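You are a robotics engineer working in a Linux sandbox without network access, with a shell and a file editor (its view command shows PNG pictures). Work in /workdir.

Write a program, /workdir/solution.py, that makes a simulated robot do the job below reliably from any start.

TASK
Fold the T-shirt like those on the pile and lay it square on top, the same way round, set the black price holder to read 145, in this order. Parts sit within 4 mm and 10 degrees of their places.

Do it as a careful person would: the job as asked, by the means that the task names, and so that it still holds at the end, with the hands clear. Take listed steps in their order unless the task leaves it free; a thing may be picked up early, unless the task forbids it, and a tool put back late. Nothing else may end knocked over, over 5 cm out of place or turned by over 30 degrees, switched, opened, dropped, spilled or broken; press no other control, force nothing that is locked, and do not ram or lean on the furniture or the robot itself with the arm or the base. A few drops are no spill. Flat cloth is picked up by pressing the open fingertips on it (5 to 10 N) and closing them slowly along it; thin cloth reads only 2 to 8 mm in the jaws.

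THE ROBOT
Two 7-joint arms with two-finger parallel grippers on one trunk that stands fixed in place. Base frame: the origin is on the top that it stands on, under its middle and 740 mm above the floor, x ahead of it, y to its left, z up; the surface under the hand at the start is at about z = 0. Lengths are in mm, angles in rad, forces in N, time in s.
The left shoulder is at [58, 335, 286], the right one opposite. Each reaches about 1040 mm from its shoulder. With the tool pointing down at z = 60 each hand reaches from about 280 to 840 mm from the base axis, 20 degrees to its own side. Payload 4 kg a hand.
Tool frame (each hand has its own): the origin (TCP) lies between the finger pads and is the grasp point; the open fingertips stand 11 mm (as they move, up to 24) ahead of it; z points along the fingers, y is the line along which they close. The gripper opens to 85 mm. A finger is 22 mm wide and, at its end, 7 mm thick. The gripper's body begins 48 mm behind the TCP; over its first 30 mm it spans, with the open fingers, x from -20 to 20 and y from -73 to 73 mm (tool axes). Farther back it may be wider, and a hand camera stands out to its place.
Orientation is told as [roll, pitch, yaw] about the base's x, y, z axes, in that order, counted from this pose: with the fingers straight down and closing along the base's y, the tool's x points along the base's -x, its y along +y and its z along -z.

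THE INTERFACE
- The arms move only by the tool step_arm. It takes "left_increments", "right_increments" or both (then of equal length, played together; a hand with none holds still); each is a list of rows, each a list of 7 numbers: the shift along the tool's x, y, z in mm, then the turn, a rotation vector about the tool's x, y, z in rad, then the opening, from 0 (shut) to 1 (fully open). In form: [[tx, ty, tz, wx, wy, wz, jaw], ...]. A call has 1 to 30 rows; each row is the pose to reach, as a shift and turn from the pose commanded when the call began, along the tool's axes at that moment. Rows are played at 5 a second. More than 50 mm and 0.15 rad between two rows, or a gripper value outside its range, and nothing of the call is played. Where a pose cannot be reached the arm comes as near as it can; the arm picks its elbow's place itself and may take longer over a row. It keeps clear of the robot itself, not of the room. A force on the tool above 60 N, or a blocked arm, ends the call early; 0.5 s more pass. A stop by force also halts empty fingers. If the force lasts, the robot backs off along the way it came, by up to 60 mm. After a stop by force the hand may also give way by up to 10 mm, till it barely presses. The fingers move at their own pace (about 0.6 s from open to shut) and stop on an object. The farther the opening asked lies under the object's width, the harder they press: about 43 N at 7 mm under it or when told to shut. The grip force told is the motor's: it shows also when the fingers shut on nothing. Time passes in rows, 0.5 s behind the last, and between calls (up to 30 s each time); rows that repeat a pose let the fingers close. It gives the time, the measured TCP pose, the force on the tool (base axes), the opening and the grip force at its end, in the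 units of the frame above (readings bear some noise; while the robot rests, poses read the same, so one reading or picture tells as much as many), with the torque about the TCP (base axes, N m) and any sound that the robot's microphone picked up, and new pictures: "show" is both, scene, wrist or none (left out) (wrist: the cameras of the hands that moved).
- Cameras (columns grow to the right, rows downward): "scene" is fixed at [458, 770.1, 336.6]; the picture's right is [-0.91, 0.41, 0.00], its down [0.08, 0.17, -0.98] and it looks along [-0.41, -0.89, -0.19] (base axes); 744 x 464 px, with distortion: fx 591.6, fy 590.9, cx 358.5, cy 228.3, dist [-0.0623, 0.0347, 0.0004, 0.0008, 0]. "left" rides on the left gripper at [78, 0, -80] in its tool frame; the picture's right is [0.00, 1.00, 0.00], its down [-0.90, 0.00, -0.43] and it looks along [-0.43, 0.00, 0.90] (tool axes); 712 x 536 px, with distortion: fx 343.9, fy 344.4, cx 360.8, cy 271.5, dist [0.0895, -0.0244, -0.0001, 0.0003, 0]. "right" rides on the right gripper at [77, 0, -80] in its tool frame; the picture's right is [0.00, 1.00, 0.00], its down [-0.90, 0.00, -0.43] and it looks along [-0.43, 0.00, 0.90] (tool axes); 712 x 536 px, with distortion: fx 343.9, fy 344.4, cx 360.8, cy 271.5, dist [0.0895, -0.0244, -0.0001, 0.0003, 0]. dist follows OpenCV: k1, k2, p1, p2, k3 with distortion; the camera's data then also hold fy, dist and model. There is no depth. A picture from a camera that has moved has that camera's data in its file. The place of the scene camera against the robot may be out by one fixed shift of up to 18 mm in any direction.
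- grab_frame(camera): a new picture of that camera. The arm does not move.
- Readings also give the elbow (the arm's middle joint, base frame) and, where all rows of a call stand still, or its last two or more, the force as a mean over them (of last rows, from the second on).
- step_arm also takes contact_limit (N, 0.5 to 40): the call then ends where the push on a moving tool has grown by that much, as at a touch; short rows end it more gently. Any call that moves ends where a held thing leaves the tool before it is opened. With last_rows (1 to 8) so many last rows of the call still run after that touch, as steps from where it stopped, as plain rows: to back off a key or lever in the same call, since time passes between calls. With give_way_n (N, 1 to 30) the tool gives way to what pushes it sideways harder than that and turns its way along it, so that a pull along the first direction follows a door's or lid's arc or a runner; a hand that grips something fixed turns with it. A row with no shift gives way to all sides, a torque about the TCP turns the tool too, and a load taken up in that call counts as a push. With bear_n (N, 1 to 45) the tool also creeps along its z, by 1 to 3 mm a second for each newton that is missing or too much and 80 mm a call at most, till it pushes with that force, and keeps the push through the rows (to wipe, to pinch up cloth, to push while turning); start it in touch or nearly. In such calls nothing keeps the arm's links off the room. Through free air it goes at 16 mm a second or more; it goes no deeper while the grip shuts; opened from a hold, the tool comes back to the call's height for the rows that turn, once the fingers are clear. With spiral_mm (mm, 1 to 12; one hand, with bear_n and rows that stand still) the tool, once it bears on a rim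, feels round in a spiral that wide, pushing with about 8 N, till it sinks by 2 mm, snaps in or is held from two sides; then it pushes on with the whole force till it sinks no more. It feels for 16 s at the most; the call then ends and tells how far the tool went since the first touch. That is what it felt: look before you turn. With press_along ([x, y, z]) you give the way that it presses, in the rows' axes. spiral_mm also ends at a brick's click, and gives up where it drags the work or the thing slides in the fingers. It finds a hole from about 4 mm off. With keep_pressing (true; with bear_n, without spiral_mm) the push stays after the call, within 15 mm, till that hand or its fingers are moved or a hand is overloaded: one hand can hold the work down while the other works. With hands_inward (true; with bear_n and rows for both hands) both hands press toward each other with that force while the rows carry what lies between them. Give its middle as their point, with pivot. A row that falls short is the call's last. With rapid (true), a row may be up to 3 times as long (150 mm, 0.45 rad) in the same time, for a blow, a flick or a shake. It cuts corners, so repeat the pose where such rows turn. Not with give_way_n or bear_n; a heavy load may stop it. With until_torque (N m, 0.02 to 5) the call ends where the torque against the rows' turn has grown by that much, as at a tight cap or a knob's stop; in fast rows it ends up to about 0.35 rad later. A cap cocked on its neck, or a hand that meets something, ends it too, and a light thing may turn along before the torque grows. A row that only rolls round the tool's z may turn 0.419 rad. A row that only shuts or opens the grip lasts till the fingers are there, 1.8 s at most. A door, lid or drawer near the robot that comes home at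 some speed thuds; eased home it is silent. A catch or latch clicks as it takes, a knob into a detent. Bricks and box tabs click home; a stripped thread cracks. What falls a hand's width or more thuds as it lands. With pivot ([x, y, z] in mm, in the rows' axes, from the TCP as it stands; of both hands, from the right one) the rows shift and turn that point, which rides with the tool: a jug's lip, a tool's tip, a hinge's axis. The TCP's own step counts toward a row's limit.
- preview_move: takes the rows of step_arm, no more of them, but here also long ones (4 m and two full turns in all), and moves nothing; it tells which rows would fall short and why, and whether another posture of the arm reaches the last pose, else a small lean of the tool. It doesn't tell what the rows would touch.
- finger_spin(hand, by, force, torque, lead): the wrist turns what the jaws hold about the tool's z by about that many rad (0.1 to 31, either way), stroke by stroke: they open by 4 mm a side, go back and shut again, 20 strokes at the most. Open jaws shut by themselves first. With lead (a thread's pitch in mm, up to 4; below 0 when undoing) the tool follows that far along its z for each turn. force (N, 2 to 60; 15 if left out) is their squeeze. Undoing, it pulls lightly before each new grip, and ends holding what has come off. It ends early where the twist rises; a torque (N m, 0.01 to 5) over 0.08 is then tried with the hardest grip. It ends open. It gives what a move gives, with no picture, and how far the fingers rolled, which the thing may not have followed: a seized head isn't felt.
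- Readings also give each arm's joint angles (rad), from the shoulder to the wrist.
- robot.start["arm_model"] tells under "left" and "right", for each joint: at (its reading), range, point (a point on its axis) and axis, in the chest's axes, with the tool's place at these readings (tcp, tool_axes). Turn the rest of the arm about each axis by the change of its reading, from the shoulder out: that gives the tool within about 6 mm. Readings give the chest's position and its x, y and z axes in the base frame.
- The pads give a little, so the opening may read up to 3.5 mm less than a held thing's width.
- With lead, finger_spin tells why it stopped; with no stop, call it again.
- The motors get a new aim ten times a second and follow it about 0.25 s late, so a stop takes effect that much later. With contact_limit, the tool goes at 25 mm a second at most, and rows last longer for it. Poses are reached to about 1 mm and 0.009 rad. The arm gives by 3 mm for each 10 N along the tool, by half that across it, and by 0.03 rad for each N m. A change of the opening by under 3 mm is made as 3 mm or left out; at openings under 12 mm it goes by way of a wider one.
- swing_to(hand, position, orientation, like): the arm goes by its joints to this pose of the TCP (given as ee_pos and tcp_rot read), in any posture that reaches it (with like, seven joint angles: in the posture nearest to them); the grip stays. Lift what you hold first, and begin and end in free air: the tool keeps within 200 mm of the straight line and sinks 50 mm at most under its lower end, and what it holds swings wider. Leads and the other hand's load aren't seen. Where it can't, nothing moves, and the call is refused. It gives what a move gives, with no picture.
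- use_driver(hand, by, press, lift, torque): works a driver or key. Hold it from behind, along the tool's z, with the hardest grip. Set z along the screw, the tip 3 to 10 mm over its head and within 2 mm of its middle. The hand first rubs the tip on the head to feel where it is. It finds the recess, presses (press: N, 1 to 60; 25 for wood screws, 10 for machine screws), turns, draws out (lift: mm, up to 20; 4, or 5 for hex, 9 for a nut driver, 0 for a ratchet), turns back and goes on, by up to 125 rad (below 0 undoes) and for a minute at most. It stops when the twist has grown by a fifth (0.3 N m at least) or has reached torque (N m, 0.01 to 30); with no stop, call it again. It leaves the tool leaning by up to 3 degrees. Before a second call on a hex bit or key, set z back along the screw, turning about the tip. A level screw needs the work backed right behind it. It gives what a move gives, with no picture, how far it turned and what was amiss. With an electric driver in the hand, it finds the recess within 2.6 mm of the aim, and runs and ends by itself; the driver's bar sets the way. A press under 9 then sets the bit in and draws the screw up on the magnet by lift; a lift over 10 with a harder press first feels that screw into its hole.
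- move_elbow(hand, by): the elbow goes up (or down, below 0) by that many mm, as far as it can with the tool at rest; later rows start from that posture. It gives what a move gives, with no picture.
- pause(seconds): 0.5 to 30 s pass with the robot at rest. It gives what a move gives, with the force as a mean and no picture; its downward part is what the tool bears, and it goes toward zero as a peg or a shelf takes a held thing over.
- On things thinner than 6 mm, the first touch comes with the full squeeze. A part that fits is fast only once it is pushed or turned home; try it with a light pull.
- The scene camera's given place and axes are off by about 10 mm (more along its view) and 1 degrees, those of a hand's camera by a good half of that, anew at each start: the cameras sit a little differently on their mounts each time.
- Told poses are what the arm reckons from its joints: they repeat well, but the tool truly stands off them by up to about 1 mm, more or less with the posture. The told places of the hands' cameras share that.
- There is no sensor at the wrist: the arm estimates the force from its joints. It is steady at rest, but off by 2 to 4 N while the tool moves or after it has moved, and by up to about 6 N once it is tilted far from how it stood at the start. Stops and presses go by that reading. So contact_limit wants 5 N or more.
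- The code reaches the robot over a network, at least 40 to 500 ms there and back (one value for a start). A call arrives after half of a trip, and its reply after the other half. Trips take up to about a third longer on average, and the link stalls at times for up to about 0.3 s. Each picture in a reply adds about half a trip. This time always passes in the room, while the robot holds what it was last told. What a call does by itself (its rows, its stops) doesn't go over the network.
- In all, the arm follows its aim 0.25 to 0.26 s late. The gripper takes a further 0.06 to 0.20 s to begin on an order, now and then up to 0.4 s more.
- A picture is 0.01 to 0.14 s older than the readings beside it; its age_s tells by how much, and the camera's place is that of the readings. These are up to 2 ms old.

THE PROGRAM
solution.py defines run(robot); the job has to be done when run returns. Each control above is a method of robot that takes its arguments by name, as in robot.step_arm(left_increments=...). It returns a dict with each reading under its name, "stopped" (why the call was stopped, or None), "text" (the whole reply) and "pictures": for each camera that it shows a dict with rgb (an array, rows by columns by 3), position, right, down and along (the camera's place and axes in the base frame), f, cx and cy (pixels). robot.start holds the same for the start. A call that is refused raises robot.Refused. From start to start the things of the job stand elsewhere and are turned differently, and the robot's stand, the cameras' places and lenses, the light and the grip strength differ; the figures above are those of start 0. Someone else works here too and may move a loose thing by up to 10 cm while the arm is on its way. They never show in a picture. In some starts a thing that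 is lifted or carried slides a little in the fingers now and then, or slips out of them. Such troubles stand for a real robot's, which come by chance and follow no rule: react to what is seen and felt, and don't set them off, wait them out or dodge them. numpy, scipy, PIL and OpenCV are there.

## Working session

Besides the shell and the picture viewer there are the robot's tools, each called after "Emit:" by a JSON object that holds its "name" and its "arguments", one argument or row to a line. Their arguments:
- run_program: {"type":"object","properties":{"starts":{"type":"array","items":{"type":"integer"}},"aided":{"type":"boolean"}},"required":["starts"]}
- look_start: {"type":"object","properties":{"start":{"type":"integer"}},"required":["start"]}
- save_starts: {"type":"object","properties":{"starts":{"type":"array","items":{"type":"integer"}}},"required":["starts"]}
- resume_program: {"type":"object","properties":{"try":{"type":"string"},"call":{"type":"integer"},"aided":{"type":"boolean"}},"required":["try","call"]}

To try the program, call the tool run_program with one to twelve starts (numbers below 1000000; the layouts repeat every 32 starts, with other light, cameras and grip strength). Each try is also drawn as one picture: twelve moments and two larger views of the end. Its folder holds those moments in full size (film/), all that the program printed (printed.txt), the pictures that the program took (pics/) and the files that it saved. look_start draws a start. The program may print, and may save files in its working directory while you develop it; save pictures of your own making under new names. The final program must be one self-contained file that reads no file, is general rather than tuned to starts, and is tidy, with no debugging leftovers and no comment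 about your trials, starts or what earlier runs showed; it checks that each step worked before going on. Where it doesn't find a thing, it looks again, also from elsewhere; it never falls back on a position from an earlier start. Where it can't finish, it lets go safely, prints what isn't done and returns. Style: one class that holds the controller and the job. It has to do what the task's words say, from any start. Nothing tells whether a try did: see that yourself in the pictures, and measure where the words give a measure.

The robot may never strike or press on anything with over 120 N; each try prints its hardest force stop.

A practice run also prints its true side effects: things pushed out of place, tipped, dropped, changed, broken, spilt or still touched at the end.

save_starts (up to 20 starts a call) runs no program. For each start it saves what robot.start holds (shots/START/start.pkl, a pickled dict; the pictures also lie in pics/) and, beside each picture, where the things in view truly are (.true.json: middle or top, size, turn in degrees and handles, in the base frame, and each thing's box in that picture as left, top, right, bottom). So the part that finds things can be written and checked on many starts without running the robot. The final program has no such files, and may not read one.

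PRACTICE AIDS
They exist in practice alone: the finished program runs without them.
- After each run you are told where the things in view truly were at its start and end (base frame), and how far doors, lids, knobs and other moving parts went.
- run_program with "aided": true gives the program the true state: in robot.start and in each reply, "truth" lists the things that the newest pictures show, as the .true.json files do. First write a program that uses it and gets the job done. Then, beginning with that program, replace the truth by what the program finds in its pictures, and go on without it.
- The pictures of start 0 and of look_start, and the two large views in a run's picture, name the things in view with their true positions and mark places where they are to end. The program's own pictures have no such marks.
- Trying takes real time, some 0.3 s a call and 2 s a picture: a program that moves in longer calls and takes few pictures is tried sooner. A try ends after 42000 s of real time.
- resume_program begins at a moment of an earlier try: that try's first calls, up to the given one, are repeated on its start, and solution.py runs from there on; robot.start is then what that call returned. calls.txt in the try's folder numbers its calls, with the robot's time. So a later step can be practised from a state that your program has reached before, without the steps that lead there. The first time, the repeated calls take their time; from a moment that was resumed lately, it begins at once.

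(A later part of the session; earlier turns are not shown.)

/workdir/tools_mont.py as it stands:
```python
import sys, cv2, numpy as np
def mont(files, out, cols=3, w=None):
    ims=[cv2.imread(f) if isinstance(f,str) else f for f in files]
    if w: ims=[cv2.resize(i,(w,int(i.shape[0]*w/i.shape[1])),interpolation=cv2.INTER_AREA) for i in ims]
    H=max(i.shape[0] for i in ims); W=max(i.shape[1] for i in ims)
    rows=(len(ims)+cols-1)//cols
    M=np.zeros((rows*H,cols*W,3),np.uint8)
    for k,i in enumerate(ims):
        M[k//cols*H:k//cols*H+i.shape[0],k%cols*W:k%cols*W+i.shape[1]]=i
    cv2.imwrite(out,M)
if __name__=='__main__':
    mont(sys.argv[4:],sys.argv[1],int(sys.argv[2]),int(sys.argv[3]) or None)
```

```bash
cd /workdir; cat > tools_list.py <<'E'
import json,pickle,sys,numpy as np
for s in range(32):
    T={}
    for c in ('scene','left','right'):
        for t in json.load(open(f'shots/{s}/pics/000_{c}.true.json'))['things']:
            T[(t['name'],tuple(t['centre']))]=t
    st=pickle.load(open(f'shots/{s}/start.pkl','rb'))
    print(s,'L',st['left_ee_pos'],'R',st['right_ee_pos'],'cam',st['pictures']['scene']['position'])
    print('    ','; '.join(f"{t['name'][:14]} {[int(v) for v in t['centre']]} {t.get('yaw','')}" for t in T.values() if 'plug' not in t['name']))
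E
python3 tools_list.py
```

```text
0 L [475.9, 263.6, 279.9] R [364.3, -94.8, 357.5] cam [458.  770.1 336.6]
     blue t-shirt [204, -200, 35] ; price holder [205, 76, 18] 169.0; number tile [63, 117, 35] -91.0; number tile [124, 157, 35] -91.0; number tile [64, 197, 35] -91.0; facecloth [346, 330, 24] ; first lead boa [606, 130, 3] -90.0
1 L [458.3, -36.7, 374.6] R [411.7, -604.8, 275.7] cam [794.1 256.  388.8]
     blue t-shirt [322, -200, 35] ; price holder [264, -480, 19] -119.0; number tile [434, -516, 35] 76.0; number tile [366, -540, 35] 76.0; number tile [414, -594, 35] 76.0; number board [352, -536, 8] 76.0; folded t-shirt [328, 86, 58] 56.0; folded t-shirt [331, 84, 37] 57.0; facecloth [154, -730, 24] ; shirt board [328, 88, 3] 56.0
2 L [459.7, -20.9, 374.0] R [424.9, -519.9, 291.2] cam [941.7 132.  326. ]
     blue t-shirt [296, -200, 35] ; price holder [296, -507, 18] -55.0; number tile [452, -518, 35] 91.0; number tile [393, -559, 35] 91.0; number tile [454, -598, 35] 91.0; number board [378, -559, 8] 91.0; folded t-shirt [289, 84, 58] 112.0; folded t-shirt [292, 85, 37] 112.0; folded t-shirt [283, 88, 16] 111.0; shirt board [287, 85, 3] 112.0; facecloth [154, -730, 24] 
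3 L [423.9, 340.2, 279.0] R [374.1, -41.2, 299.0] cam [-503.4  529.8  443.4]
     blue t-shirt [204, -200, 35] ; price holder [239, 92, 17] 84.0; number tile [88, 109, 35] -83.0; number tile [143, 155, 35] -83.0; number tile [78, 188, 35] -83.0; facecloth [346, 330, 24] ; first lead boa [606, 130, 3] -90.0; number board [158, 157, 8] -83.0
4 L [459.6, -23.6, 374.2] R [380.1, -557.6, 372.4] cam [754.8 306.6 377.3]
     blue t-shirt [322, -200, 35] ; price holder [265, -497, 17] 29.0; number tile [448, -511, 35] 96.0; number tile [392, -557, 35] 96.0; number tile [456, -591, 35] 96.0; folded t-shirt [297, 65, 58] 77.0; number board [377, -558, 8] 96.0; folded t-shirt [300, 64, 37] 78.0; folded t-shirt [294, 75, 16] 77.0; shirt board [296, 67, 3] 77.0
5 L [459.1, -16.3, 374.5] R [425.5, -474.9, 320.8] cam [  530.1 -1041.2   329.5]
     blue t-shirt [322, -200, 35] ; price holder [336, -494, 18] -70.0; number tile [459, -491, 35] 94.0; number tile [402, -535, 35] 94.0; number tile [465, -571, 35] 94.0; number board [387, -537, 8] 94.0; folded t-shirt [375, 84, 58] 64.0; folded t-shirt [378, 82, 37] 65.0; folded t-shirt [374, 85, 16] 63.0; shirt board [374, 86, 3] 64.0
6 L [454.1, -77.6, 361.4] R [460.9, -506.6, 280.0] cam [1042.7 -350.7  389.1]
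     blue t-shirt [300, -197, 32] ; price holder [271, -472, 18] 170.0; number tile [406, -509, 35] 83.0; number tile [342, -542, 35] 83.0; number tile [397, -588, 35] 83.0; number board [327, -540, 8] 83.0; folded t-shirt [334, 128, 58] 63.0; folded t-shirt [337, 126, 37] 64.0; folded t-shirt [334, 130, 16] 62.0; shirt board [334, 130, 3] 63.0
7 L [455.2, -66.0, 374.4] R [396.9, -554.2, 374.8] cam [1005.8 -140.3  460.9]
     blue t-shirt [296, -200, 35] ; price holder [270, -498, 17] 41.0; number tile [438, -508, 35] 95.0; number tile [382, -553, 35] 95.0; number tile [445, -588, 35] 95.0; folded t-shirt [355, 95, 58] 101.0; number board [367, -554, 8] 95.0; folded t-shirt [359, 95, 37] 102.0; folded t-shirt [349, 93, 16] 100.0; shirt board [354, 96, 3] 101.0
8 L [456.6, -56.6, 372.2] R [434.6, -613.9, 305.7] cam [1012.7 -455.5  446.1]
     blue t-shirt [318, -203, 32] ; price holder [272, -499, 18] -148.0; number tile [425, -520, 35] 91.0; number tile [366, -561, 35] 91.0; number tile [427, -600, 35] 91.0; number board [351, -561, 8] 91.0; folded t-shirt [358, 62, 58] 76.0; folded t-shirt [361, 61, 37] 77.0; folded t-shirt [356, 71, 16] 75.0; shirt board [357, 64, 3] 76.0; facecloth [154, -730, 24] 
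9 L [459.6, -10.2, 372.4] R [436.1, -548.0, 359.2] cam [1262.4  190.6  567.8]
     blue t-shirt [300, -197, 32] ; price holder [283, -529, 17] -147.0; number tile [463, -514, 35] 87.0; number tile [401, -551, 35] 87.0; number tile [459, -594, 35] 87.0; folded t-shirt [383, 67, 58] 108.0; folded t-shirt [387, 67, 37] 109.0; number board [386, -550, 8] 87.0; folded t-shirt [377, 68, 16] 107.0; shirt board [382, 68, 3] 108.0
10 L [459.9, -5.0, 374.9] R [426.4, -528.5, 322.9] cam [1183.4  333.   567.9]
     blue t-shirt [296, -200, 35] ; price holder [308, -475, 17] 172.0; number tile [459, -499, 35] 101.0; number tile [407, -550, 35] 101.0; number tile [473, -578, 35] 101.0; number board [392, -552, 8] 101.0; folded t-shirt [301, 140, 58] 79.0; folded t-shirt [304, 139, 37] 79.0; folded t-shirt [298, 151, 16] 78.0; shirt board [300, 142, 3] 78.0
11 L [452.0, -83.0, 296.0] R [395.1, -534.4, 328.0] cam [ 966.1 -668.7  308.6]
     blue t-shirt [296, -200, 35] ; price holder [261, -529, 17] 51.0; number tile [433, -507, 35] 97.0; number tile [379, -555, 35] 97.0; number tile [443, -587, 35] 97.0; folded t-shirt [378, 68, 58] 99.0; folded t-shirt [382, 68, 37] 100.0; number board [364, -557, 8] 97.0; folded t-shirt [371, 66, 16] 98.0; shirt board [377, 69, 3] 99.0; facecloth [154, -730, 24] 
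12 L [457.0, -51.3, 374.4] R [395.0, -486.4, 315.0] cam [1303.   177.7  389.5]
     blue t-shirt [296, -200, 35] ; price holder [283, -480, 17] -76.0; number tile [449, -521, 35] 93.0; number tile [391, -564, 35] 93.0; number tile [452, -601, 35] 93.0; number board [376, -564, 8] 93.0; folded t-shirt [313, 69, 58] 73.0; folded t-shirt [316, 67, 37] 74.0; folded t-shirt [311, 76, 16] 72.0; shirt board [312, 71, 3] 73.0; facecloth [154, -730, 24] 
13 L [452.5, -81.8, 306.6] R [172.1, -661.7, 313.0] cam [1364.9   23.7  511.8]
     blue t-shirt [300, -197, 32] ; price holder [375, -474, 17] 162.0; number tile [474, -526, 35] 92.0; number tile [415, -568, 35] 92.0; number tile [477, -605, 35] 92.0; facecloth [154, -730, 24] ; folded t-shirt [328, 106, 58] 88.0; folded t-shirt [332, 105, 37] 89.0; folded t-shirt [324, 112, 16] 87.0; shirt board [327, 107, 3] 88.0; number board [400, -568, 8] 92.0; first lead boa [-106, -530, 3] 90.0
14 L [458.6, -29.6, 372.4] R [432.2, -571.9, 305.4] cam [768.6 296.1 375.2]
     blue t-shirt [318, -203, 32] ; price holder [317, -492, 18] 78.0; number tile [465, -516, 35] 89.0; number tile [405, -556, 35] 89.0; number tile [464, -596, 35] 89.0; number board [390, -556, 8] 89.0; folded t-shirt [365, 71, 58] 107.0; folded t-shirt [369, 72, 37] 107.0; shirt board [364, 72, 3] 107.0; facecloth [154, -730, 24] 
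15 L [459.9, -12.8, 374.1] R [369.7, -486.5, 366.2] cam [344.4 422.7 509.2]
     blue t-shirt [296, -200, 35] ; price holder [300, -490, 18] -41.0; number tile [450, -503, 35] 99.0; number tile [396, -552, 35] 99.0; number tile [462, -582, 35] 99.0; folded t-shirt [348, 78, 58] 105.0; folded t-shirt [352, 78, 37] 106.0; number board [382, -554, 8] 99.0; shirt board [347, 79, 3] 105.0
16 L [536.5, -87.7, 287.8] R [411.4, -539.5, 338.9] cam [   80.  -1043.7   362.4]
     blue t-shirt [300, -197, 32] ; price holder [276, -514, 19] -80.0; number tile [452, -513, 35] 78.0; number tile [385, -541, 35] 78.0; number tile [436, -592, 35] 78.0; number board [370, -538, 8] 78.0; folded t-shirt [363, 115, 58] 101.0; folded t-shirt [367, 115, 37] 101.0; folded t-shirt [356, 112, 16] 100.0; shirt board [362, 116, 3] 101.0; facecloth [154, -730, 24] 
17 L [459.8, -5.5, 372.5] R [375.0, -530.4, 369.7] cam [717.6 360.9 326.9]
     blue t-shirt [318, -203, 32] ; price holder [273, -574, 18] 40.0; number tile [431, -517, 35] 94.0; number tile [373, -560, 35] 94.0; number tile [436, -597, 35] 94.0; folded t-shirt [329, 118, 58] 112.0; number board [358, -561, 8] 94.0; folded t-shirt [333, 119, 37] 112.0; folded t-shirt [323, 121, 16] 111.0; shirt board [327, 119, 3] 111.0
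18 L [459.2, -24.8, 374.4] R [454.7, -553.2, 277.1] cam [851.3 226.  355.9]
     blue t-shirt [322, -200, 35] ; price holder [265, -563, 17] 139.0; number tile [440, -498, 35] 102.0; number tile [389, -550, 35] 102.0; number tile [456, -576, 35] 102.0; number board [375, -553, 8] 102.0; folded t-shirt [323, 132, 58] 78.0; folded t-shirt [326, 131, 37] 79.0; folded t-shirt [320, 142, 16] 77.0; shirt board [322, 134, 3] 78.0; facecloth [154, -730, 24] 
19 L [457.7, -46.4, 372.2] R [351.3, -485.7, 343.3] cam [1042.  -143.4  384.6]
     blue t-shirt [318, -203, 32] ; price holder [263, -605, 17] -160.0; number tile [427, -517, 35] 94.0; number tile [370, -561, 35] 94.0; number tile [433, -597, 35] 94.0; folded t-shirt [394, 60, 58] 98.0; number board [355, -562, 8] 94.0; folded t-shirt [398, 60, 37] 99.0; folded t-shirt [387, 58, 16] 98.0; shirt board [392, 62, 3] 98.0; facecloth [154, -730, 24] 
20 L [458.0, -47.7, 374.4] R [405.6, -615.5, 333.5] cam [1007.3 -184.3  491.1]
     blue t-shirt [322, -200, 35] ; price holder [296, -473, 18] 163.0; number tile [428, -522, 35] 90.0; number tile [367, -561, 35] 90.0; number tile [427, -602, 35] 90.0; number board [352, -561, 8] 90.0; folded t-shirt [337, 92, 58] 63.0; folded t-shirt [340, 90, 37] 64.0; folded t-shirt [337, 93, 16] 62.0; facecloth [154, -730, 24] ; shirt board [337, 94, 3] 63.0
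21 L [486.1, 396.1, 290.6] R [373.3, -46.3, 308.0] cam [-529.8  581.1  429.4]
     blue t-shirt [204, -200, 35] ; price holder [216, 141, 18] 139.0; number tile [65, 116, 35] -88.0; number tile [124, 157, 35] -88.0; number tile [63, 195, 35] -88.0; facecloth [346, 330, 24] ; first lead boa [606, 130, 3] -90.0; number board [139, 158, 8] -88.0
22 L [454.4, -70.1, 370.4] R [356.9, -536.8, 344.4] cam [ 794.1 -916.1  322.4]
     blue t-shirt [322, -200, 35] ; price holder [258, -573, 18] -44.0; number tile [425, -524, 35] 87.0; number tile [364, -561, 35] 87.0; number tile [422, -604, 35] 87.0; number board [349, -561, 8] 87.0; folded t-shirt [359, 130, 58] 116.0; folded t-shirt [363, 131, 37] 117.0; folded t-shirt [354, 136, 16] 115.0; facecloth [154, -730, 24] ; shirt board [357, 130, 3] 116.0
23 L [542.6, -26.1, 281.8] R [501.0, -528.1, 292.1] cam [  185.4 -1074.5   319.1]
     blue t-shirt [322, -200, 35] ; price holder [298, -531, 19] 87.0; number tile [440, -497, 35] 87.0; number tile [378, -535, 35] 87.0; number tile [436, -577, 35] 87.0; folded t-shirt [355, 92, 58] 84.0; number board [363, -534, 8] 87.0; folded t-shirt [358, 91, 37] 84.0; folded t-shirt [351, 101, 16] 83.0; shirt board [354, 93, 3] 84.0
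24 L [455.4, -63.5, 374.7] R [466.2, -590.7, 271.6] cam [ 979.4 -616.8  476.6]
     blue t-shirt [322, -200, 35] ; price holder [353, -479, 18] -100.0; number tile [452, -521, 35] 78.0; number tile [385, -548, 35] 78.0; number tile [436, -599, 35] 78.0; number board [371, -544, 8] 78.0; folded t-shirt [313, 90, 58] 85.0; folded t-shirt [317, 89, 37] 86.0; folded t-shirt [309, 99, 16] 84.0; facecloth [154, -730, 24] ; shirt board [312, 92, 3] 85.0
25 L [455.8, -59.0, 372.5] R [446.3, -604.3, 272.5] cam [1009.1 -129.4  509.6]
     blue t-shirt [300, -197, 32] ; price holder [323, -473, 17] -50.0; number tile [469, -499, 35] 96.0; number tile [413, -544, 35] 96.0; number tile [477, -578, 35] 96.0; number board [398, -546, 8] 96.0; folded t-shirt [290, 98, 58] 74.0; facecloth [154, -730, 24] ; folded t-shirt [294, 96, 37] 75.0; folded t-shirt [288, 105, 16] 73.0; shirt board [289, 100, 3] 74.0
26 L [453.9, -71.8, 372.0] R [423.9, -444.9, 323.3] cam [1162.6 -994.6  443.5]
     blue t-shirt [318, -203, 32] ; price holder [270, -514, 17] -119.0; number tile [447, -525, 35] 87.0; number tile [384, -561, 35] 87.0; number tile [442, -605, 35] 87.0; number board [369, -560, 8] 87.0; folded t-shirt [374, 99, 58] 107.0; folded t-shirt [377, 99, 37] 108.0; folded t-shirt [367, 99, 16] 106.0; shirt board [372, 100, 3] 107.0
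27 L [542.5, -32.5, 299.8] R [366.3, -505.2, 366.2] cam [ 984.3 -716.   410.7]
     blue t-shirt [318, -203, 32] ; price holder [310, -471, 19] -1.0; number tile [413, -495, 35] 87.0; number tile [351, -532, 35] 87.0; number tile [409, -575, 35] 87.0; folded t-shirt [356, 95, 58] 100.0; folded t-shirt [359, 95, 37] 101.0; number board [336, -531, 8] 87.0; folded t-shirt [349, 92, 16] 99.0; shirt board [354, 96, 3] 100.0
28 L [455.2, -64.2, 374.7] R [457.4, -500.0, 338.2] cam [952.  -10.2 478.4]
     blue t-shirt [322, -200, 35] ; price holder [297, -477, 18] 115.0; number tile [455, -501, 35] 79.0; number tile [389, -529, 35] 79.0; number tile [440, -580, 35] 79.0; number board [374, -526, 8] 79.0; folded t-shirt [350, 106, 58] 102.0; folded t-shirt [354, 106, 37] 103.0; folded t-shirt [343, 104, 16] 101.0; shirt board [349, 107, 3] 102.0
29 L [455.2, -69.1, 373.9] R [453.1, -601.2, 269.8] cam [788.9 202.2 487.8]
     blue t-shirt [322, -200, 35] ; price holder [262, -549, 17] -52.0; number tile [437, -492, 35] 95.0; number tile [381, -538, 35] 95.0; number tile [444, -572, 35] 95.0; number board [366, -539, 8] 95.0; folded t-shirt [386, 81, 58] 74.0; folded t-shirt [390, 79, 37] 75.0; folded t-shirt [384, 88, 16] 73.0; shirt board [385, 82, 3] 74.0; facecloth [154, -730, 24] 
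30 L [536.6, -84.9, 276.2] R [512.9, -542.3, 290.6] cam [1018.1   30.9  387. ]
     blue t-shirt [318, -203, 32] ; price holder [281, -539, 19] 74.0; number tile [447, -498, 35] 90.0; number tile [387, -537, 35] 90.0; number tile [447, -578, 35] 90.0; number board [372, -537, 8] 90.0; folded t-shirt [316, 106, 58] 95.0; folded t-shirt [319, 106, 37] 96.0; folded t-shirt [309, 106, 16] 94.0; shirt board [314, 108, 3] 95.0
31 L [457.0, -47.5, 374.2] R [318.2, -479.7, 344.9] cam [1024.2 -362.6  514.1]
     blue t-shirt [322, -200, 35] ; price holder [344, -513, 19] 71.0; number tile [452, -521, 35] 75.0; number tile [383, -544, 35] 75.0; number tile [431, -598, 35] 75.0; number board [369, -540, 8] 75.0; folded t-shirt [355, 133, 58] 75.0; folded t-shirt [359, 131, 37] 76.0; folded t-shirt [353, 141, 16] 75.0; shirt board [354, 134, 3] 75.0; facecloth [154, -730, 24] 
```

```bash
cd /workdir; python3 - <<'E'
import json
for s in (1,9,13):
    T={}
    for c in ('scene','left','right'):
        for t in json.load(open(f'shots/{s}/pics/000_{c}.true.json'))['things']:
            T[(t['name'],tuple(t['centre']))]=t
    for t in T.values(): print(t)
    print()
E
ls runs/002_start1 runs/002_start1/pics
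```

```text
{'name': 'blue t-shirt', 'centre': [322.0, -200.0, 35.0], 'corners': [[293.0, -306.0, 2.0], [415.0, -201.0, 7.0], [331.0, -96.0, 7.0], [202.0, -206.0, 11.0]], 'top_z': 117.0, 'own_corners': [[366.0, -207.0, 1.0], [316.0, -227.0, 2.0], [206.0, -210.0, 1.0], [362.0, -142.0, 1.0]], 'lies_open': 0.18, 'neck': [292.0, -199.0, 56.0], 'box': [721, 28, 734, 109]}
{'name': 'price holder', 'centre': [264.0, -480.0, 19.0], 'size': [156.0, 50.0, 26.0], 'yaw': -119.0, 'tilt': 10, 'foot_top_z': [-1.0, 39.0], 'box': [446, -9, 623, 90]}
{'name': 'number tile', 'centre': [434.0, -516.0, 35.0], 'size': [36.0, 6.0, 58.0], 'yaw': 76.0, 'tilt': 0, 'foot_top_z': [6.0, 64.0], 'box': [430, 208, 482, 241]}
{'name': 'number tile', 'centre': [366.0, -540.0, 35.0], 'size': [36.0, 6.0, 58.0], 'yaw': 76.0, 'tilt': 0, 'foot_top_z': [6.0, 64.0], 'box': [410, 134, 466, 161]}
{'name': 'number tile', 'centre': [414.0, -594.0, 35.0], 'size': [36.0, 6.0, 58.0], 'yaw': 76.0, 'tilt': 0, 'foot_top_z': [6.0, 64.0], 'box': [353, 190, 395, 220]}
{'name': 'number board', 'centre': [352.0, -536.0, 8.0], 'size': [170.0, 200.0, 16.0], 'yaw': 76.0, 'tilt': 0, 'foot_top_z': [0.0, 16.0], 'box': [322, -7, 558, 246]}
{'name': 'folded t-shirt', 'centre': [328.0, 86.0, 58.0], 'size': [189.0, 229.0, 21.0], 'yaw': 56.0, 'tilt': 0, 'foot_top_z': [48.0, 68.0]}
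{'name': 'folded t-shirt', 'centre': [331.0, 84.0, 37.0], 'size': [189.0, 229.0, 21.0], 'yaw': 57.0, 'tilt': 0, 'foot_top_z': [27.0, 48.0]}
{'name': 'facecloth', 'centre': [154.0, -730.0, 24.0], 'corners': [[85.0, -780.0, 9.0], [214.0, -790.0, 30.0], [270.0, -663.0, 13.0], [79.0, -681.0, 7.0]], 'top_z': 76.0, 'own_corners': [[175.0, -798.0, 18.0], [119.0, -743.0, 3.0], [85.0, -780.0, 9.0], [270.0, -663.0, 13.0]], 'lies_open': 0.21, 'box': [262, -3, 286, 14]}
{'name': 'shirt board', 'centre': [328.0, 88.0, 3.0], 'size': [210.0, 250.0, 6.0], 'yaw': 56.0, 'tilt': 0, 'foot_top_z': [0.0, 6.0]}

{'name': 'blue t-shirt', 'centre': [300.0, -197.0, 32.0], 'corners': [[248.0, -298.0, 4.0], [417.0, -150.0, 8.0], [344.0, -99.0, 2.0], [200.0, -268.0, 4.0]], 'top_z': 111.0, 'own_corners': [[304.0, -276.0, 1.0], [295.0, -204.0, 1.0], [398.0, -148.0, 1.0], [223.0, -252.0, 1.0]], 'lies_open': 0.2, 'neck': [322.0, -113.0, 5.0], 'box': [617, -12, 735, 160]}
{'name': 'price holder', 'centre': [283.0, -529.0, 17.0], 'size': [156.0, 50.0, 26.0], 'yaw': -147.0, 'tilt': 3, 'foot_top_z': [0.0, 34.0], 'box': [351, -3, 449, 108]}
{'name': 'number tile', 'centre': [463.0, -514.0, 35.0], 'size': [36.0, 6.0, 58.0], 'yaw': 87.0, 'tilt': 0, 'foot_top_z': [6.0, 64.0], 'box': [380, 195, 414, 214]}
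{'name': 'number tile', 'centre': [401.0, -551.0, 35.0], 'size': [36.0, 6.0, 58.0], 'yaw': 87.0, 'tilt': 0, 'foot_top_z': [6.0, 64.0], 'box': [349, 141, 384, 156]}
{'name': 'number tile', 'centre': [459.0, -594.0, 35.0], 'size': [36.0, 6.0, 58.0], 'yaw': 87.0, 'tilt': 0, 'foot_top_z': [6.0, 64.0], 'box': [311, 191, 346, 210]}
{'name': 'folded t-shirt', 'centre': [383.0, 67.0, 58.0], 'size': [189.0, 229.0, 21.0], 'yaw': 108.0, 'tilt': 0, 'foot_top_z': [48.0, 68.0]}
{'name': 'folded t-shirt', 'centre': [387.0, 67.0, 37.0], 'size': [189.0, 229.0, 21.0], 'yaw': 109.0, 'tilt': 0, 'foot_top_z': [27.0, 48.0]}
{'name': 'number board', 'centre': [386.0, -550.0, 8.0], 'size': [170.0, 200.0, 16.0], 'yaw': 87.0, 'tilt': 0, 'foot_top_z': [0.0, 16.0], 'box': [290, 15, 458, 219]}
{'name': 'folded t-shirt', 'centre': [377.0, 68.0, 16.0], 'size': [189.0, 229.0, 21.0], 'yaw': 107.0, 'tilt': 0, 'foot_top_z': [4.0, 28.0]}
{'name': 'shirt board', 'centre': [382.0, 68.0, 3.0], 'size': [210.0, 250.0, 6.0], 'yaw': 108.0, 'tilt': 0, 'foot_top_z': [0.0, 6.0]}

{'name': 'blue t-shirt', 'centre': [300.0, -197.0, 32.0], 'corners': [[248.0, -298.0, 4.0], [417.0, -150.0, 8.0], [344.0, -99.0, 2.0], [200.0, -268.0, 4.0]], 'top_z': 111.0, 'own_corners': [[304.0, -276.0, 1.0], [295.0, -204.0, 1.0], [398.0, -148.0, 1.0], [223.0, -252.0, 1.0]], 'lies_open': 0.2, 'neck': [322.0, -113.0, 5.0], 'box': [649, 202, 731, 358]}
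{'name': 'price holder', 'centre': [375.0, -474.0, 17.0], 'size': [156.0, 50.0, 26.0], 'yaw': 162.0, 'tilt': 4, 'foot_top_z': [0.0, 35.0], 'box': [450, 280, 538, 389]}
{'name': 'number tile', 'centre': [474.0, -526.0, 35.0], 'size': [36.0, 6.0, 58.0], 'yaw': 92.0, 'tilt': 0, 'foot_top_z': [6.0, 64.0], 'box': [433, 393, 470, 427]}
{'name': 'number tile', 'centre': [415.0, -568.0, 35.0], 'size': [36.0, 6.0, 58.0], 'yaw': 92.0, 'tilt': 0, 'foot_top_z': [6.0, 64.0], 'box': [406, 360, 442, 393]}
{'name': 'number tile', 'centre': [477.0, -605.0, 35.0], 'size': [36.0, 6.0, 58.0], 'yaw': 92.0, 'tilt': 0, 'foot_top_z': [6.0, 64.0], 'box': [378, 395, 408, 429]}
{'name': 'facecloth', 'centre': [154.0, -730.0, 24.0], 'corners': [[85.0, -780.0, 9.0], [214.0, -790.0, 30.0], [270.0, -663.0, 13.0], [79.0, -681.0, 7.0]], 'top_z': 76.0, 'own_corners': [[175.0, -798.0, 18.0], [119.0, -743.0, 3.0], [85.0, -780.0, 9.0], [270.0, -663.0, 13.0]], 'lies_open': 0.21, 'box': [214, 66, 351, 268]}
{'name': 'folded t-shirt', 'centre': [328.0, 106.0, 58.0], 'size': [189.0, 229.0, 21.0], 'yaw': 88.0, 'tilt': 0, 'foot_top_z': [48.0, 68.0]}
{'name': 'folded t-shirt', 'centre': [332.0, 105.0, 37.0], 'size': [189.0, 229.0, 21.0], 'yaw': 89.0, 'tilt': 0, 'foot_top_z': [27.0, 48.0]}
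{'name': 'folded t-shirt', 'centre': [324.0, 112.0, 16.0], 'size': [189.0, 229.0, 21.0], 'yaw': 87.0, 'tilt': 0, 'foot_top_z': [4.0, 28.0]}
{'name': 'shirt board', 'centre': [327.0, 107.0, 3.0], 'size': [210.0, 250.0, 6.0], 'yaw': 88.0, 'tilt': 0, 'foot_top_z': [0.0, 6.0]}
{'name': 'number board', 'centre': [400.0, -568.0, 8.0], 'size': [170.0, 200.0, 16.0], 'yaw': 92.0, 'tilt': 0, 'foot_top_z': [0.0, 16.0], 'box': [354, 282, 492, 408]}
{'name': 'blue narrow plug', 'centre': [-127.0, -577.0, 12.0], 'size': [14.0, 12.0, 42.0], 'yaw': 90.0, 'tilt': 90, 'foot_top_z': [6.0, 18.0]}
{'name': 'first lead board', 'centre': [-106.0, -530.0, 3.0], 'size': [190.0, 270.0, 6.0], 'yaw': 90.0, 'tilt': 0, 'foot_top_z': [0.0, 6.0], 'box': [388, -8, 610, 18]}

runs/002_start1:
pics

runs/002_start1/pics:
000_left.json
000_left.png
000_right.json
000_right.png
000_scene.json
000_scene.png
```

View /workdir/runs/002_start1/pics/000_scene.png

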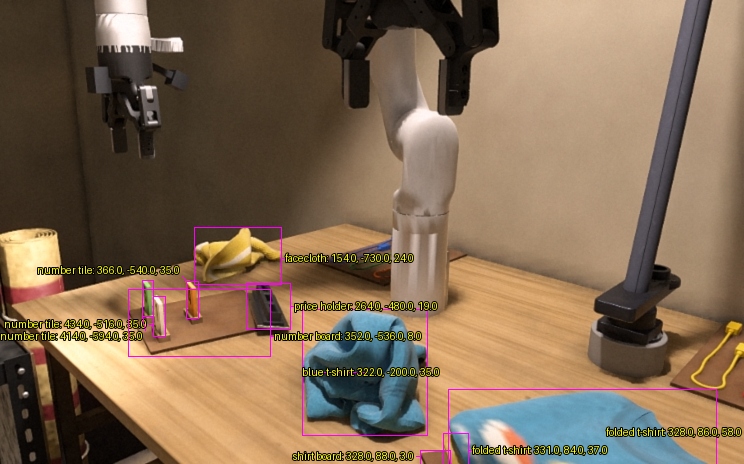

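Emit:
{"name": "look_start", "arguments": {
  "start": 13
}}

```text
clock: 0.0
left_ee_pos: [452.5, -81.8, 306.6]
left_tcp_rot: [0.0, 0.0, -0.002]
left_contact_force: [0.0, 0.0, 0.0]
left_moment: [0.0, 0.0, 0.0]
left_finger_gap: 85.3
left_grasp_force: 0.1
left_joint angles: [0.881, 0.648, 0.169, 0.942, -0.101, 1.559, 2.396]
left_elbow: [225.9, 137.1, 621.0]
right_ee_pos: [172.1, -661.7, 313.0]
right_tcp_rot: [-0.002, 0.0, 0.0]
right_contact_force: [0.0, 0.0, 0.0]
right_moment: [0.0, 0.0, 0.0]
right_finger_gap: 85.3
right_grasp_force: 0.1
right_joint angles: [-0.726, 0.11, 0.59, 1.74, -0.065, 1.309, -1.813]
right_elbow: [93.0, -367.9, 704.1]
chest position: [0.1, 0.0, 285.9]
chest axes: [[1.0, -0.0004, 0.0], [0.0004, 1.0, 0.0], [0.0, 0.0, 1.0]]
pictures: runs/004_start13/pics/000_scene.png, runs/004_start13/pics/000_right.png, runs/004_start13/pics/000_left.png
```

```bash
cd /workdir; cat > solution.py <<'E'
import numpy as np, cv2, os, sys, time, pickle
from scipy.spatial.transform import Rotation as Rot
R0=np.diag([-1.,1,-1])
def rmat(rpy): return Rot.from_euler('xyz',rpy).as_matrix()@R0
class C:
    def __init__(s,robot):
        s.r=robot; s.last=robot.start
        s.p={h:np.array(robot.start[h+'_ee_pos'],float) for h in('left','right')}
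        s.R={h:rmat(robot.start[h+'_tcp_rot']) for h in('left','right')}
        s.j={h:1. for h in s.p}
    def move(s,show=None,**t):
        n=1
        for h,(p,R) in t.items():
            n=max(n,int(np.ceil(np.linalg.norm(np.array(p)-s.p[h])/45)),int(np.ceil(Rot.from_matrix(s.R[h].T@R).magnitude()/.14)))
        kw={}
        for h,(p,R) in t.items():
            d=s.R[h].T@(np.array(p)-s.p[h]); w=Rot.from_matrix(s.R[h].T@R).as_rotvec()
            kw[h+'_increments']=[[*map(float,d*k/n),*map(float,w*k/n),s.j[h]] for k in range(1,n+1)]
            s.p[h]=np.array(p,float); s.R[h]=R
        if show: kw['show']=show
        t0=time.time()
        s.last=s.r.step_arm(**kw)
        print(n,'rows',time.time()-t0,s.last['text'])
        return s.last
def run(robot):
    print(os.getcwd(),os.listdir('.'),os.path.exists('/workdir/tools_list.py'), os.cpu_count())
    print([a for a in dir(robot) if not a.startswith('_')])
    c=C(robot)
    D=rmat([0,.445,0])
    c.move(left=([380,150,450],D),right=([380,-550,450],D),show='both')
    c.move(left=([350,-150,520],D),right=([330,-600,250],D),show='both')
    c.move(left=([360,90,230],D),right=([300,-480,120],D),show='both')
    print(c.last.get('truth'))
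E
```

```text
(no output)
```

Emit:
{"name": "run_program", "arguments": {
  "starts": [1],
  "aided": true
}}

```text
start 1: the program ran to its end; ended at 6 s after 3 calls; force stops 0; side effects: none; picture: runs/005_start1/film.png
truly, at the start (base frame, mm): blue t-shirt middle [322.0, -200.0, 35.0], its own corners (two of the hem, then the upper outer ends) [[366.0, -207.0, 1.0], [316.0, -227.0, 2.0], [206.0, -210.0, 1.0], [362.0, -142.0, 1.0]], the middle of its top edge [292.0, -199.0, 56.0], 18% lying open; price holder middle [264.0, -480.0, 19.0], turned -119.0 degrees; number tile middle [434.0, -516.0, 35.0], turned 76.0 degrees; number tile middle [366.0, -540.0, 35.0], turned 76.0 degrees; number tile middle [414.0, -594.0, 35.0], turned 76.0 degrees; number board middle [352.0, -536.0, 8.0], turned 76.0 degrees; folded t-shirt middle [328.0, 86.0, 58.0], turned 56.0 degrees; folded t-shirt middle [331.0, 84.0, 37.0], turned 57.0 degrees; facecloth middle [154.0, -730.0, 24.0], its own corners [[175.0, -798.0, 18.0], [119.0, -743.0, 3.0], [85.0, -780.0, 9.0], [270.0, -663.0, 13.0]], 21% lying open; shirt board middle [328.0, 88.0, 3.0], turned 56.0 degrees
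truly, at the end (base frame, mm): blue t-shirt middle [322.0, -200.0, 35.0], its own corners (two of the hem, then the upper outer ends) [[366.0, -207.0, 1.0], [316.0, -227.0, 2.0], [206.0, -210.0, 1.0], [362.0, -142.0, 1.0]], the middle of its top edge [292.0, -199.0, 56.0], 18% lying open; price holder middle [264.0, -480.0, 19.0], turned -119.0 degrees; number tile middle [434.0, -516.0, 35.0], turned 76.0 degrees; number tile middle [366.0, -540.0, 35.0], turned 76.0 degrees; number tile middle [414.0, -594.0, 35.0], turned 76.0 degrees; number board middle [352.0, -536.0, 8.0], turned 76.0 degrees; brown duster middle [194.0, 347.0, 12.0], its own corners [[230.0, 286.0, 3.0], [239.0, 303.0, 5.0], [258.0, 306.0, 3.0], [242.0, 292.0, 20.0]], 30% lying open; folded t-shirt middle [328.0, 86.0, 58.0], turned 56.0 degrees; folded t-shirt middle [331.0, 84.0, 37.0], turned 57.0 degrees; folded t-shirt middle [329.0, 88.0, 16.0], turned 56.0 degrees; shirt board middle [328.0, 88.0, 3.0], turned 56.0 degrees; facecloth middle [154.0, -730.0, 24.0], its own corners [[175.0, -798.0, 18.0], [119.0, -743.0, 3.0], [85.0, -780.0, 9.0], [270.0, -663.0, 13.0]], 21% lying open
nt angles: [-0.119, 0.351, 0.22, 1.677, 0.044, 1.457, -2.813]
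right_elbow: [203.9, -352.9, 680.9]
left joints allow a turn about the tool's z of: [1.047, -6.283]
right joints allow a turn about the tool's z of: [0.349, -6.283]
chest position: [-0.2, 0.1, 285.6]
chest axes: [[1.0, 0.0001, 0.0], [-0.0001, 1.0, 0.0], [0.0, 0.0, 1.0]]
[{'name': 'blue t-shirt', 'centre': [322.0, -200.0, 35.0], 'corners': [[293.0, -306.0, 2.0], [415.0, -201.0, 7.0], [331.0, -96.0, 7.0], [202.0, -206.0, 11.0]], 'top_z': 117.0, 'own_corners': [[366.0, -207.0, 1.0], [316.0, -227.0, 2.0], [206.0, -210.0, 1.0], [362.0, -142.0, 1.0]], 'lies_open': 0.18, 'neck': [292.0, -199.0, 56.0]}, {'name': 'price holder', 'centre': [264.0, -480.0, 19.0], 'size': [156.0, 50.0, 26.0], 'yaw': -119.0, 'tilt': 10, 'foot_top_z': [-1.0, 39.0]}, {'name': 'number tile', 'centre': [434.0, -516.0, 35.0], 'size': [36.0, 6.0, 58.0], 'yaw': 76.0, 'tilt': 0, 'foot_top_z': [6.0, 64.0]}, {'name': 'number tile', 'centre': [366.0, -540.0, 35.0], 'size': [36.0, 6.0, 58.0], 'yaw': 76.0, 'tilt': 0, 'foot_top_z': [6.0, 64.0]}, {'name': 'number tile', 'centre': [414.0, -594.0, 35.0], 'size': [36.0, 6.0, 58.0], 'yaw': 76.0, 'tilt': 0, 'foot_top_z': [6.0, 64.0]}, {'name': 'number board', 'centre': [352.0, -536.0, 8.0], 'size': [170.0, 200.0, 16.0], 'yaw': 76.0, 'tilt': 0, 'foot_top_z': [0.0, 16.0]}, {'name': 'brown duster', 'centre': [194.0, 347.0, 12.0], 'corners': [[140.0, 290.0, 7.0], [258.0, 306.0, 3.0], [248.0, 403.0, 14.0], [146.0, 399.0, 11.0]], 'top_z': 24.0, 'own_corners': [[230.0, 286.0, 3.0], [239.0, 303.0, 5.0], [258.0, 306.0, 3.0], [242.0, 292.0, 20.0]], 'lies_open': 0.3}, {'name': 'folded t-shirt', 'centre': [328.0, 86.0, 58.0], 'size': [189.0, 229.0, 21.0], 'yaw': 56.0, 'tilt': 0, 'foot_top_z': [48.0, 68.0]}, {'name': 'folded t-shirt', 'centre': [331.0, 84.0, 37.0], 'size': [189.0, 229.0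, 21.0], 'yaw': 57.0, 'tilt': 0, 'foot_top_z': [27.0, 48.0]}, {'name': 'folded t-shirt', 'centre': [329.0, 88.0, 16.0], 'size': [189.0, 229.0, 21.0], 'yaw': 56.0, 'tilt': 0, 'foot_top_z': [4.0, 28.0]}, {'name': 'shirt board', 'centre': [328.0, 88.0, 3.0], 'size': [210.0, 250.0, 6.0], 'yaw': 56.0, 'tilt': 0, 'foot_top_z': [0.0, 6.0]}, {'name': 'facecloth', 'centre': [154.0, -730.0, 24.0], 'corners': [[85.0, -780.0, 9.0], [214.0, -790.0, 30.0], [270.0, -663.0, 13.0], [79.0, -681.0, 7.0]], 'top_z': 76.0, 'own_corners': [[175.0, -798.0, 18.0], [119.0, -743.0, 3.0], [85.0, -780.0, 9.0], [270.0, -663.0, 13.0]], 'lies_open': 0.21}]
```

```bash
cd /workdir; ls -R runs/005_start1; head -c 2500 runs/005_start1/printed.txt; grep rows runs/005_start1/printed.txt; cat runs/005_start1/calls.txt | cut -c1-300;  python3 tools_mont.py view/a.jpg 2 0 runs/005_start1/pics/00[123]_{right,left}.png
```

```text
runs/005_start1:
calls.txt
film
film.png
pics
printed.txt
solution.py

runs/005_start1/film:
00_0s.png
01_0s.png
02_3s.png
03_3s.png
04_3s.png
05_3s.png
06_3s.png
07_6s.png
08_6s.png
09_6s.png
10_6s.png
11_6s.png

runs/005_start1/pics:
000_left.json
000_left.png
000_right.json
000_right.png
000_scene.json
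000_scene.png
001_left.json
001_left.png
001_right.json
001_right.png
001_scene.json
001_scene.png
002_left.json
002_left.png
002_right.json
002_right.png
002_scene.json
002_scene.png
003_left.json
003_left.png
003_right.json
003_right.png
003_scene.json
003_scene.png
/workdir/runs/005_start1 ['.link', 'solution.py', 'printed.txt', 'pics'] True 2
['Refused', 'start']
5 rows 2.993001937866211 clock: 2.5
left_ee_pos: [398.5, 106.4, 432.5]
left_tcp_rot: [-0.005, 0.337, -0.002]
left_contact_force: [-2.3, -1.3, -0.9]
left_moment: [0.25, -0.23, -0.21]
left_finger_gap: 85.1
left_grasp_force: 0.1
left_joint angles: [0.271, 0.485, -0.396, 0.909, -0.028, 2.049, 2.484]
left_elbow: [248.1, 284.0, 658.9]
left hand out of reach, approached as far as the arm can: row 4 (row 4: joint 6 at its end (1 is at the shoulder); short by 8.0 mm and 0.017 rad)
right_ee_pos: [386.6, -560.7, 416.0]
right_tcp_rot: [-0.004, 0.351, 0.0]
right_contact_force: [-1.1, 0.6, -2.7]
right_moment: [0.01, -0.12, 0.06]
right_finger_gap: 85.1
right_grasp_force: 0.1
right_joint angles: [-0.321, 0.44, 0.312, 1.016, 0.08, 1.99, -2.494]
right_elbow: [230.0, -392.1, 666.0]
left joints allow a turn about the tool's z of: [0.698, -5.585]
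right joints allow a turn about the tool's z of: [0.698, -5.76]
chest position: [-0.2, 0.1, 285.6]
chest axes: [[1.0, 0.0, 0.0], [0.0, 1.0, 0.0], [0.0, 0.0, 1.0]]
7 rows 1.8734028339385986 clock: 3.4
left_ee_pos: [397.4, 96.2, 436.1]
left_tcp_rot: [-0.011, 0.33, 0.002]
left_contact_force: [-1.3, 1.1, 0.0]
left_moment: [-0.11, 0.06, 0.01]
left_finger_gap: 85.1
left_grasp_force: 0.0
left_joint angles: [0.293, 0.49, -0.396, 0.887, -0.033, 2.053, 2.457]
left_elbow: [249.1, 279.1, 657.8]
left hand out of reach, approached as far as the arm can: row 1 (row 1: joint 6 at its end (1 is at the shoulder); short by 34.0 mm and 0.017 rad)
right_ee_pos: [381.9, -567.7, 386.6]
right_tcp_rot: [0.0, 0.354, 0.0]
right_contact_force: [2.1, -0.3, -1.3]
right_moment: [0.18, 0.23, 0.05]
right_finger_gap: 85.1
right_grasp_force: 0.1
right_joint angles: [-0.326, 0.436, 0.318, 1.119, 0.079, 1.894, -2.492]
right_elbow: [228.1, -393.0, 665.9]
left joints allow a turn about the tool's z of: [0.698, -5.585]
right joints allow a turn about the tool's z of: [0.698, -5.934]
chest position: [-0.2, 0.1, 285.6]
chest axes: [[1.0, 0.0, 0.0], [0.0, 1.0, 0.0], [0.0, 0.0, 1.0]]
9 rows 2.8111777305603027 clock: 6.0
left_ee_pos: [439.5, 333.0, 146.4]
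left_tcp_rot: [-0.013, 0.332, 0.002]
left_contact_force: [-0.9, 1.5, -0.5]
left_moment: [-0.01, -0.03, 0.05]
left_finger_gap: 85.1
left_grasp_force: 0.1
left_joint angles: [-0.316, 0.648, -0.473, 1.641, 0.239, 1.255, 2.906]
left_elbow: [296.9, 414.0, 623.0]
right_ee_pos: [363.6, -447.8, 253.9]
right_tcp_rot: [-0.002, 0.354, 0.0]5 rows 2.993001937866211 clock: 2.5
7 rows 1.8734028339385986 clock: 3.4
9 rows 2.8111777305603027 clock: 6.0
1 2.5 s step_arm
2 3.4 s step_arm
3 6.0 s step_arm
```

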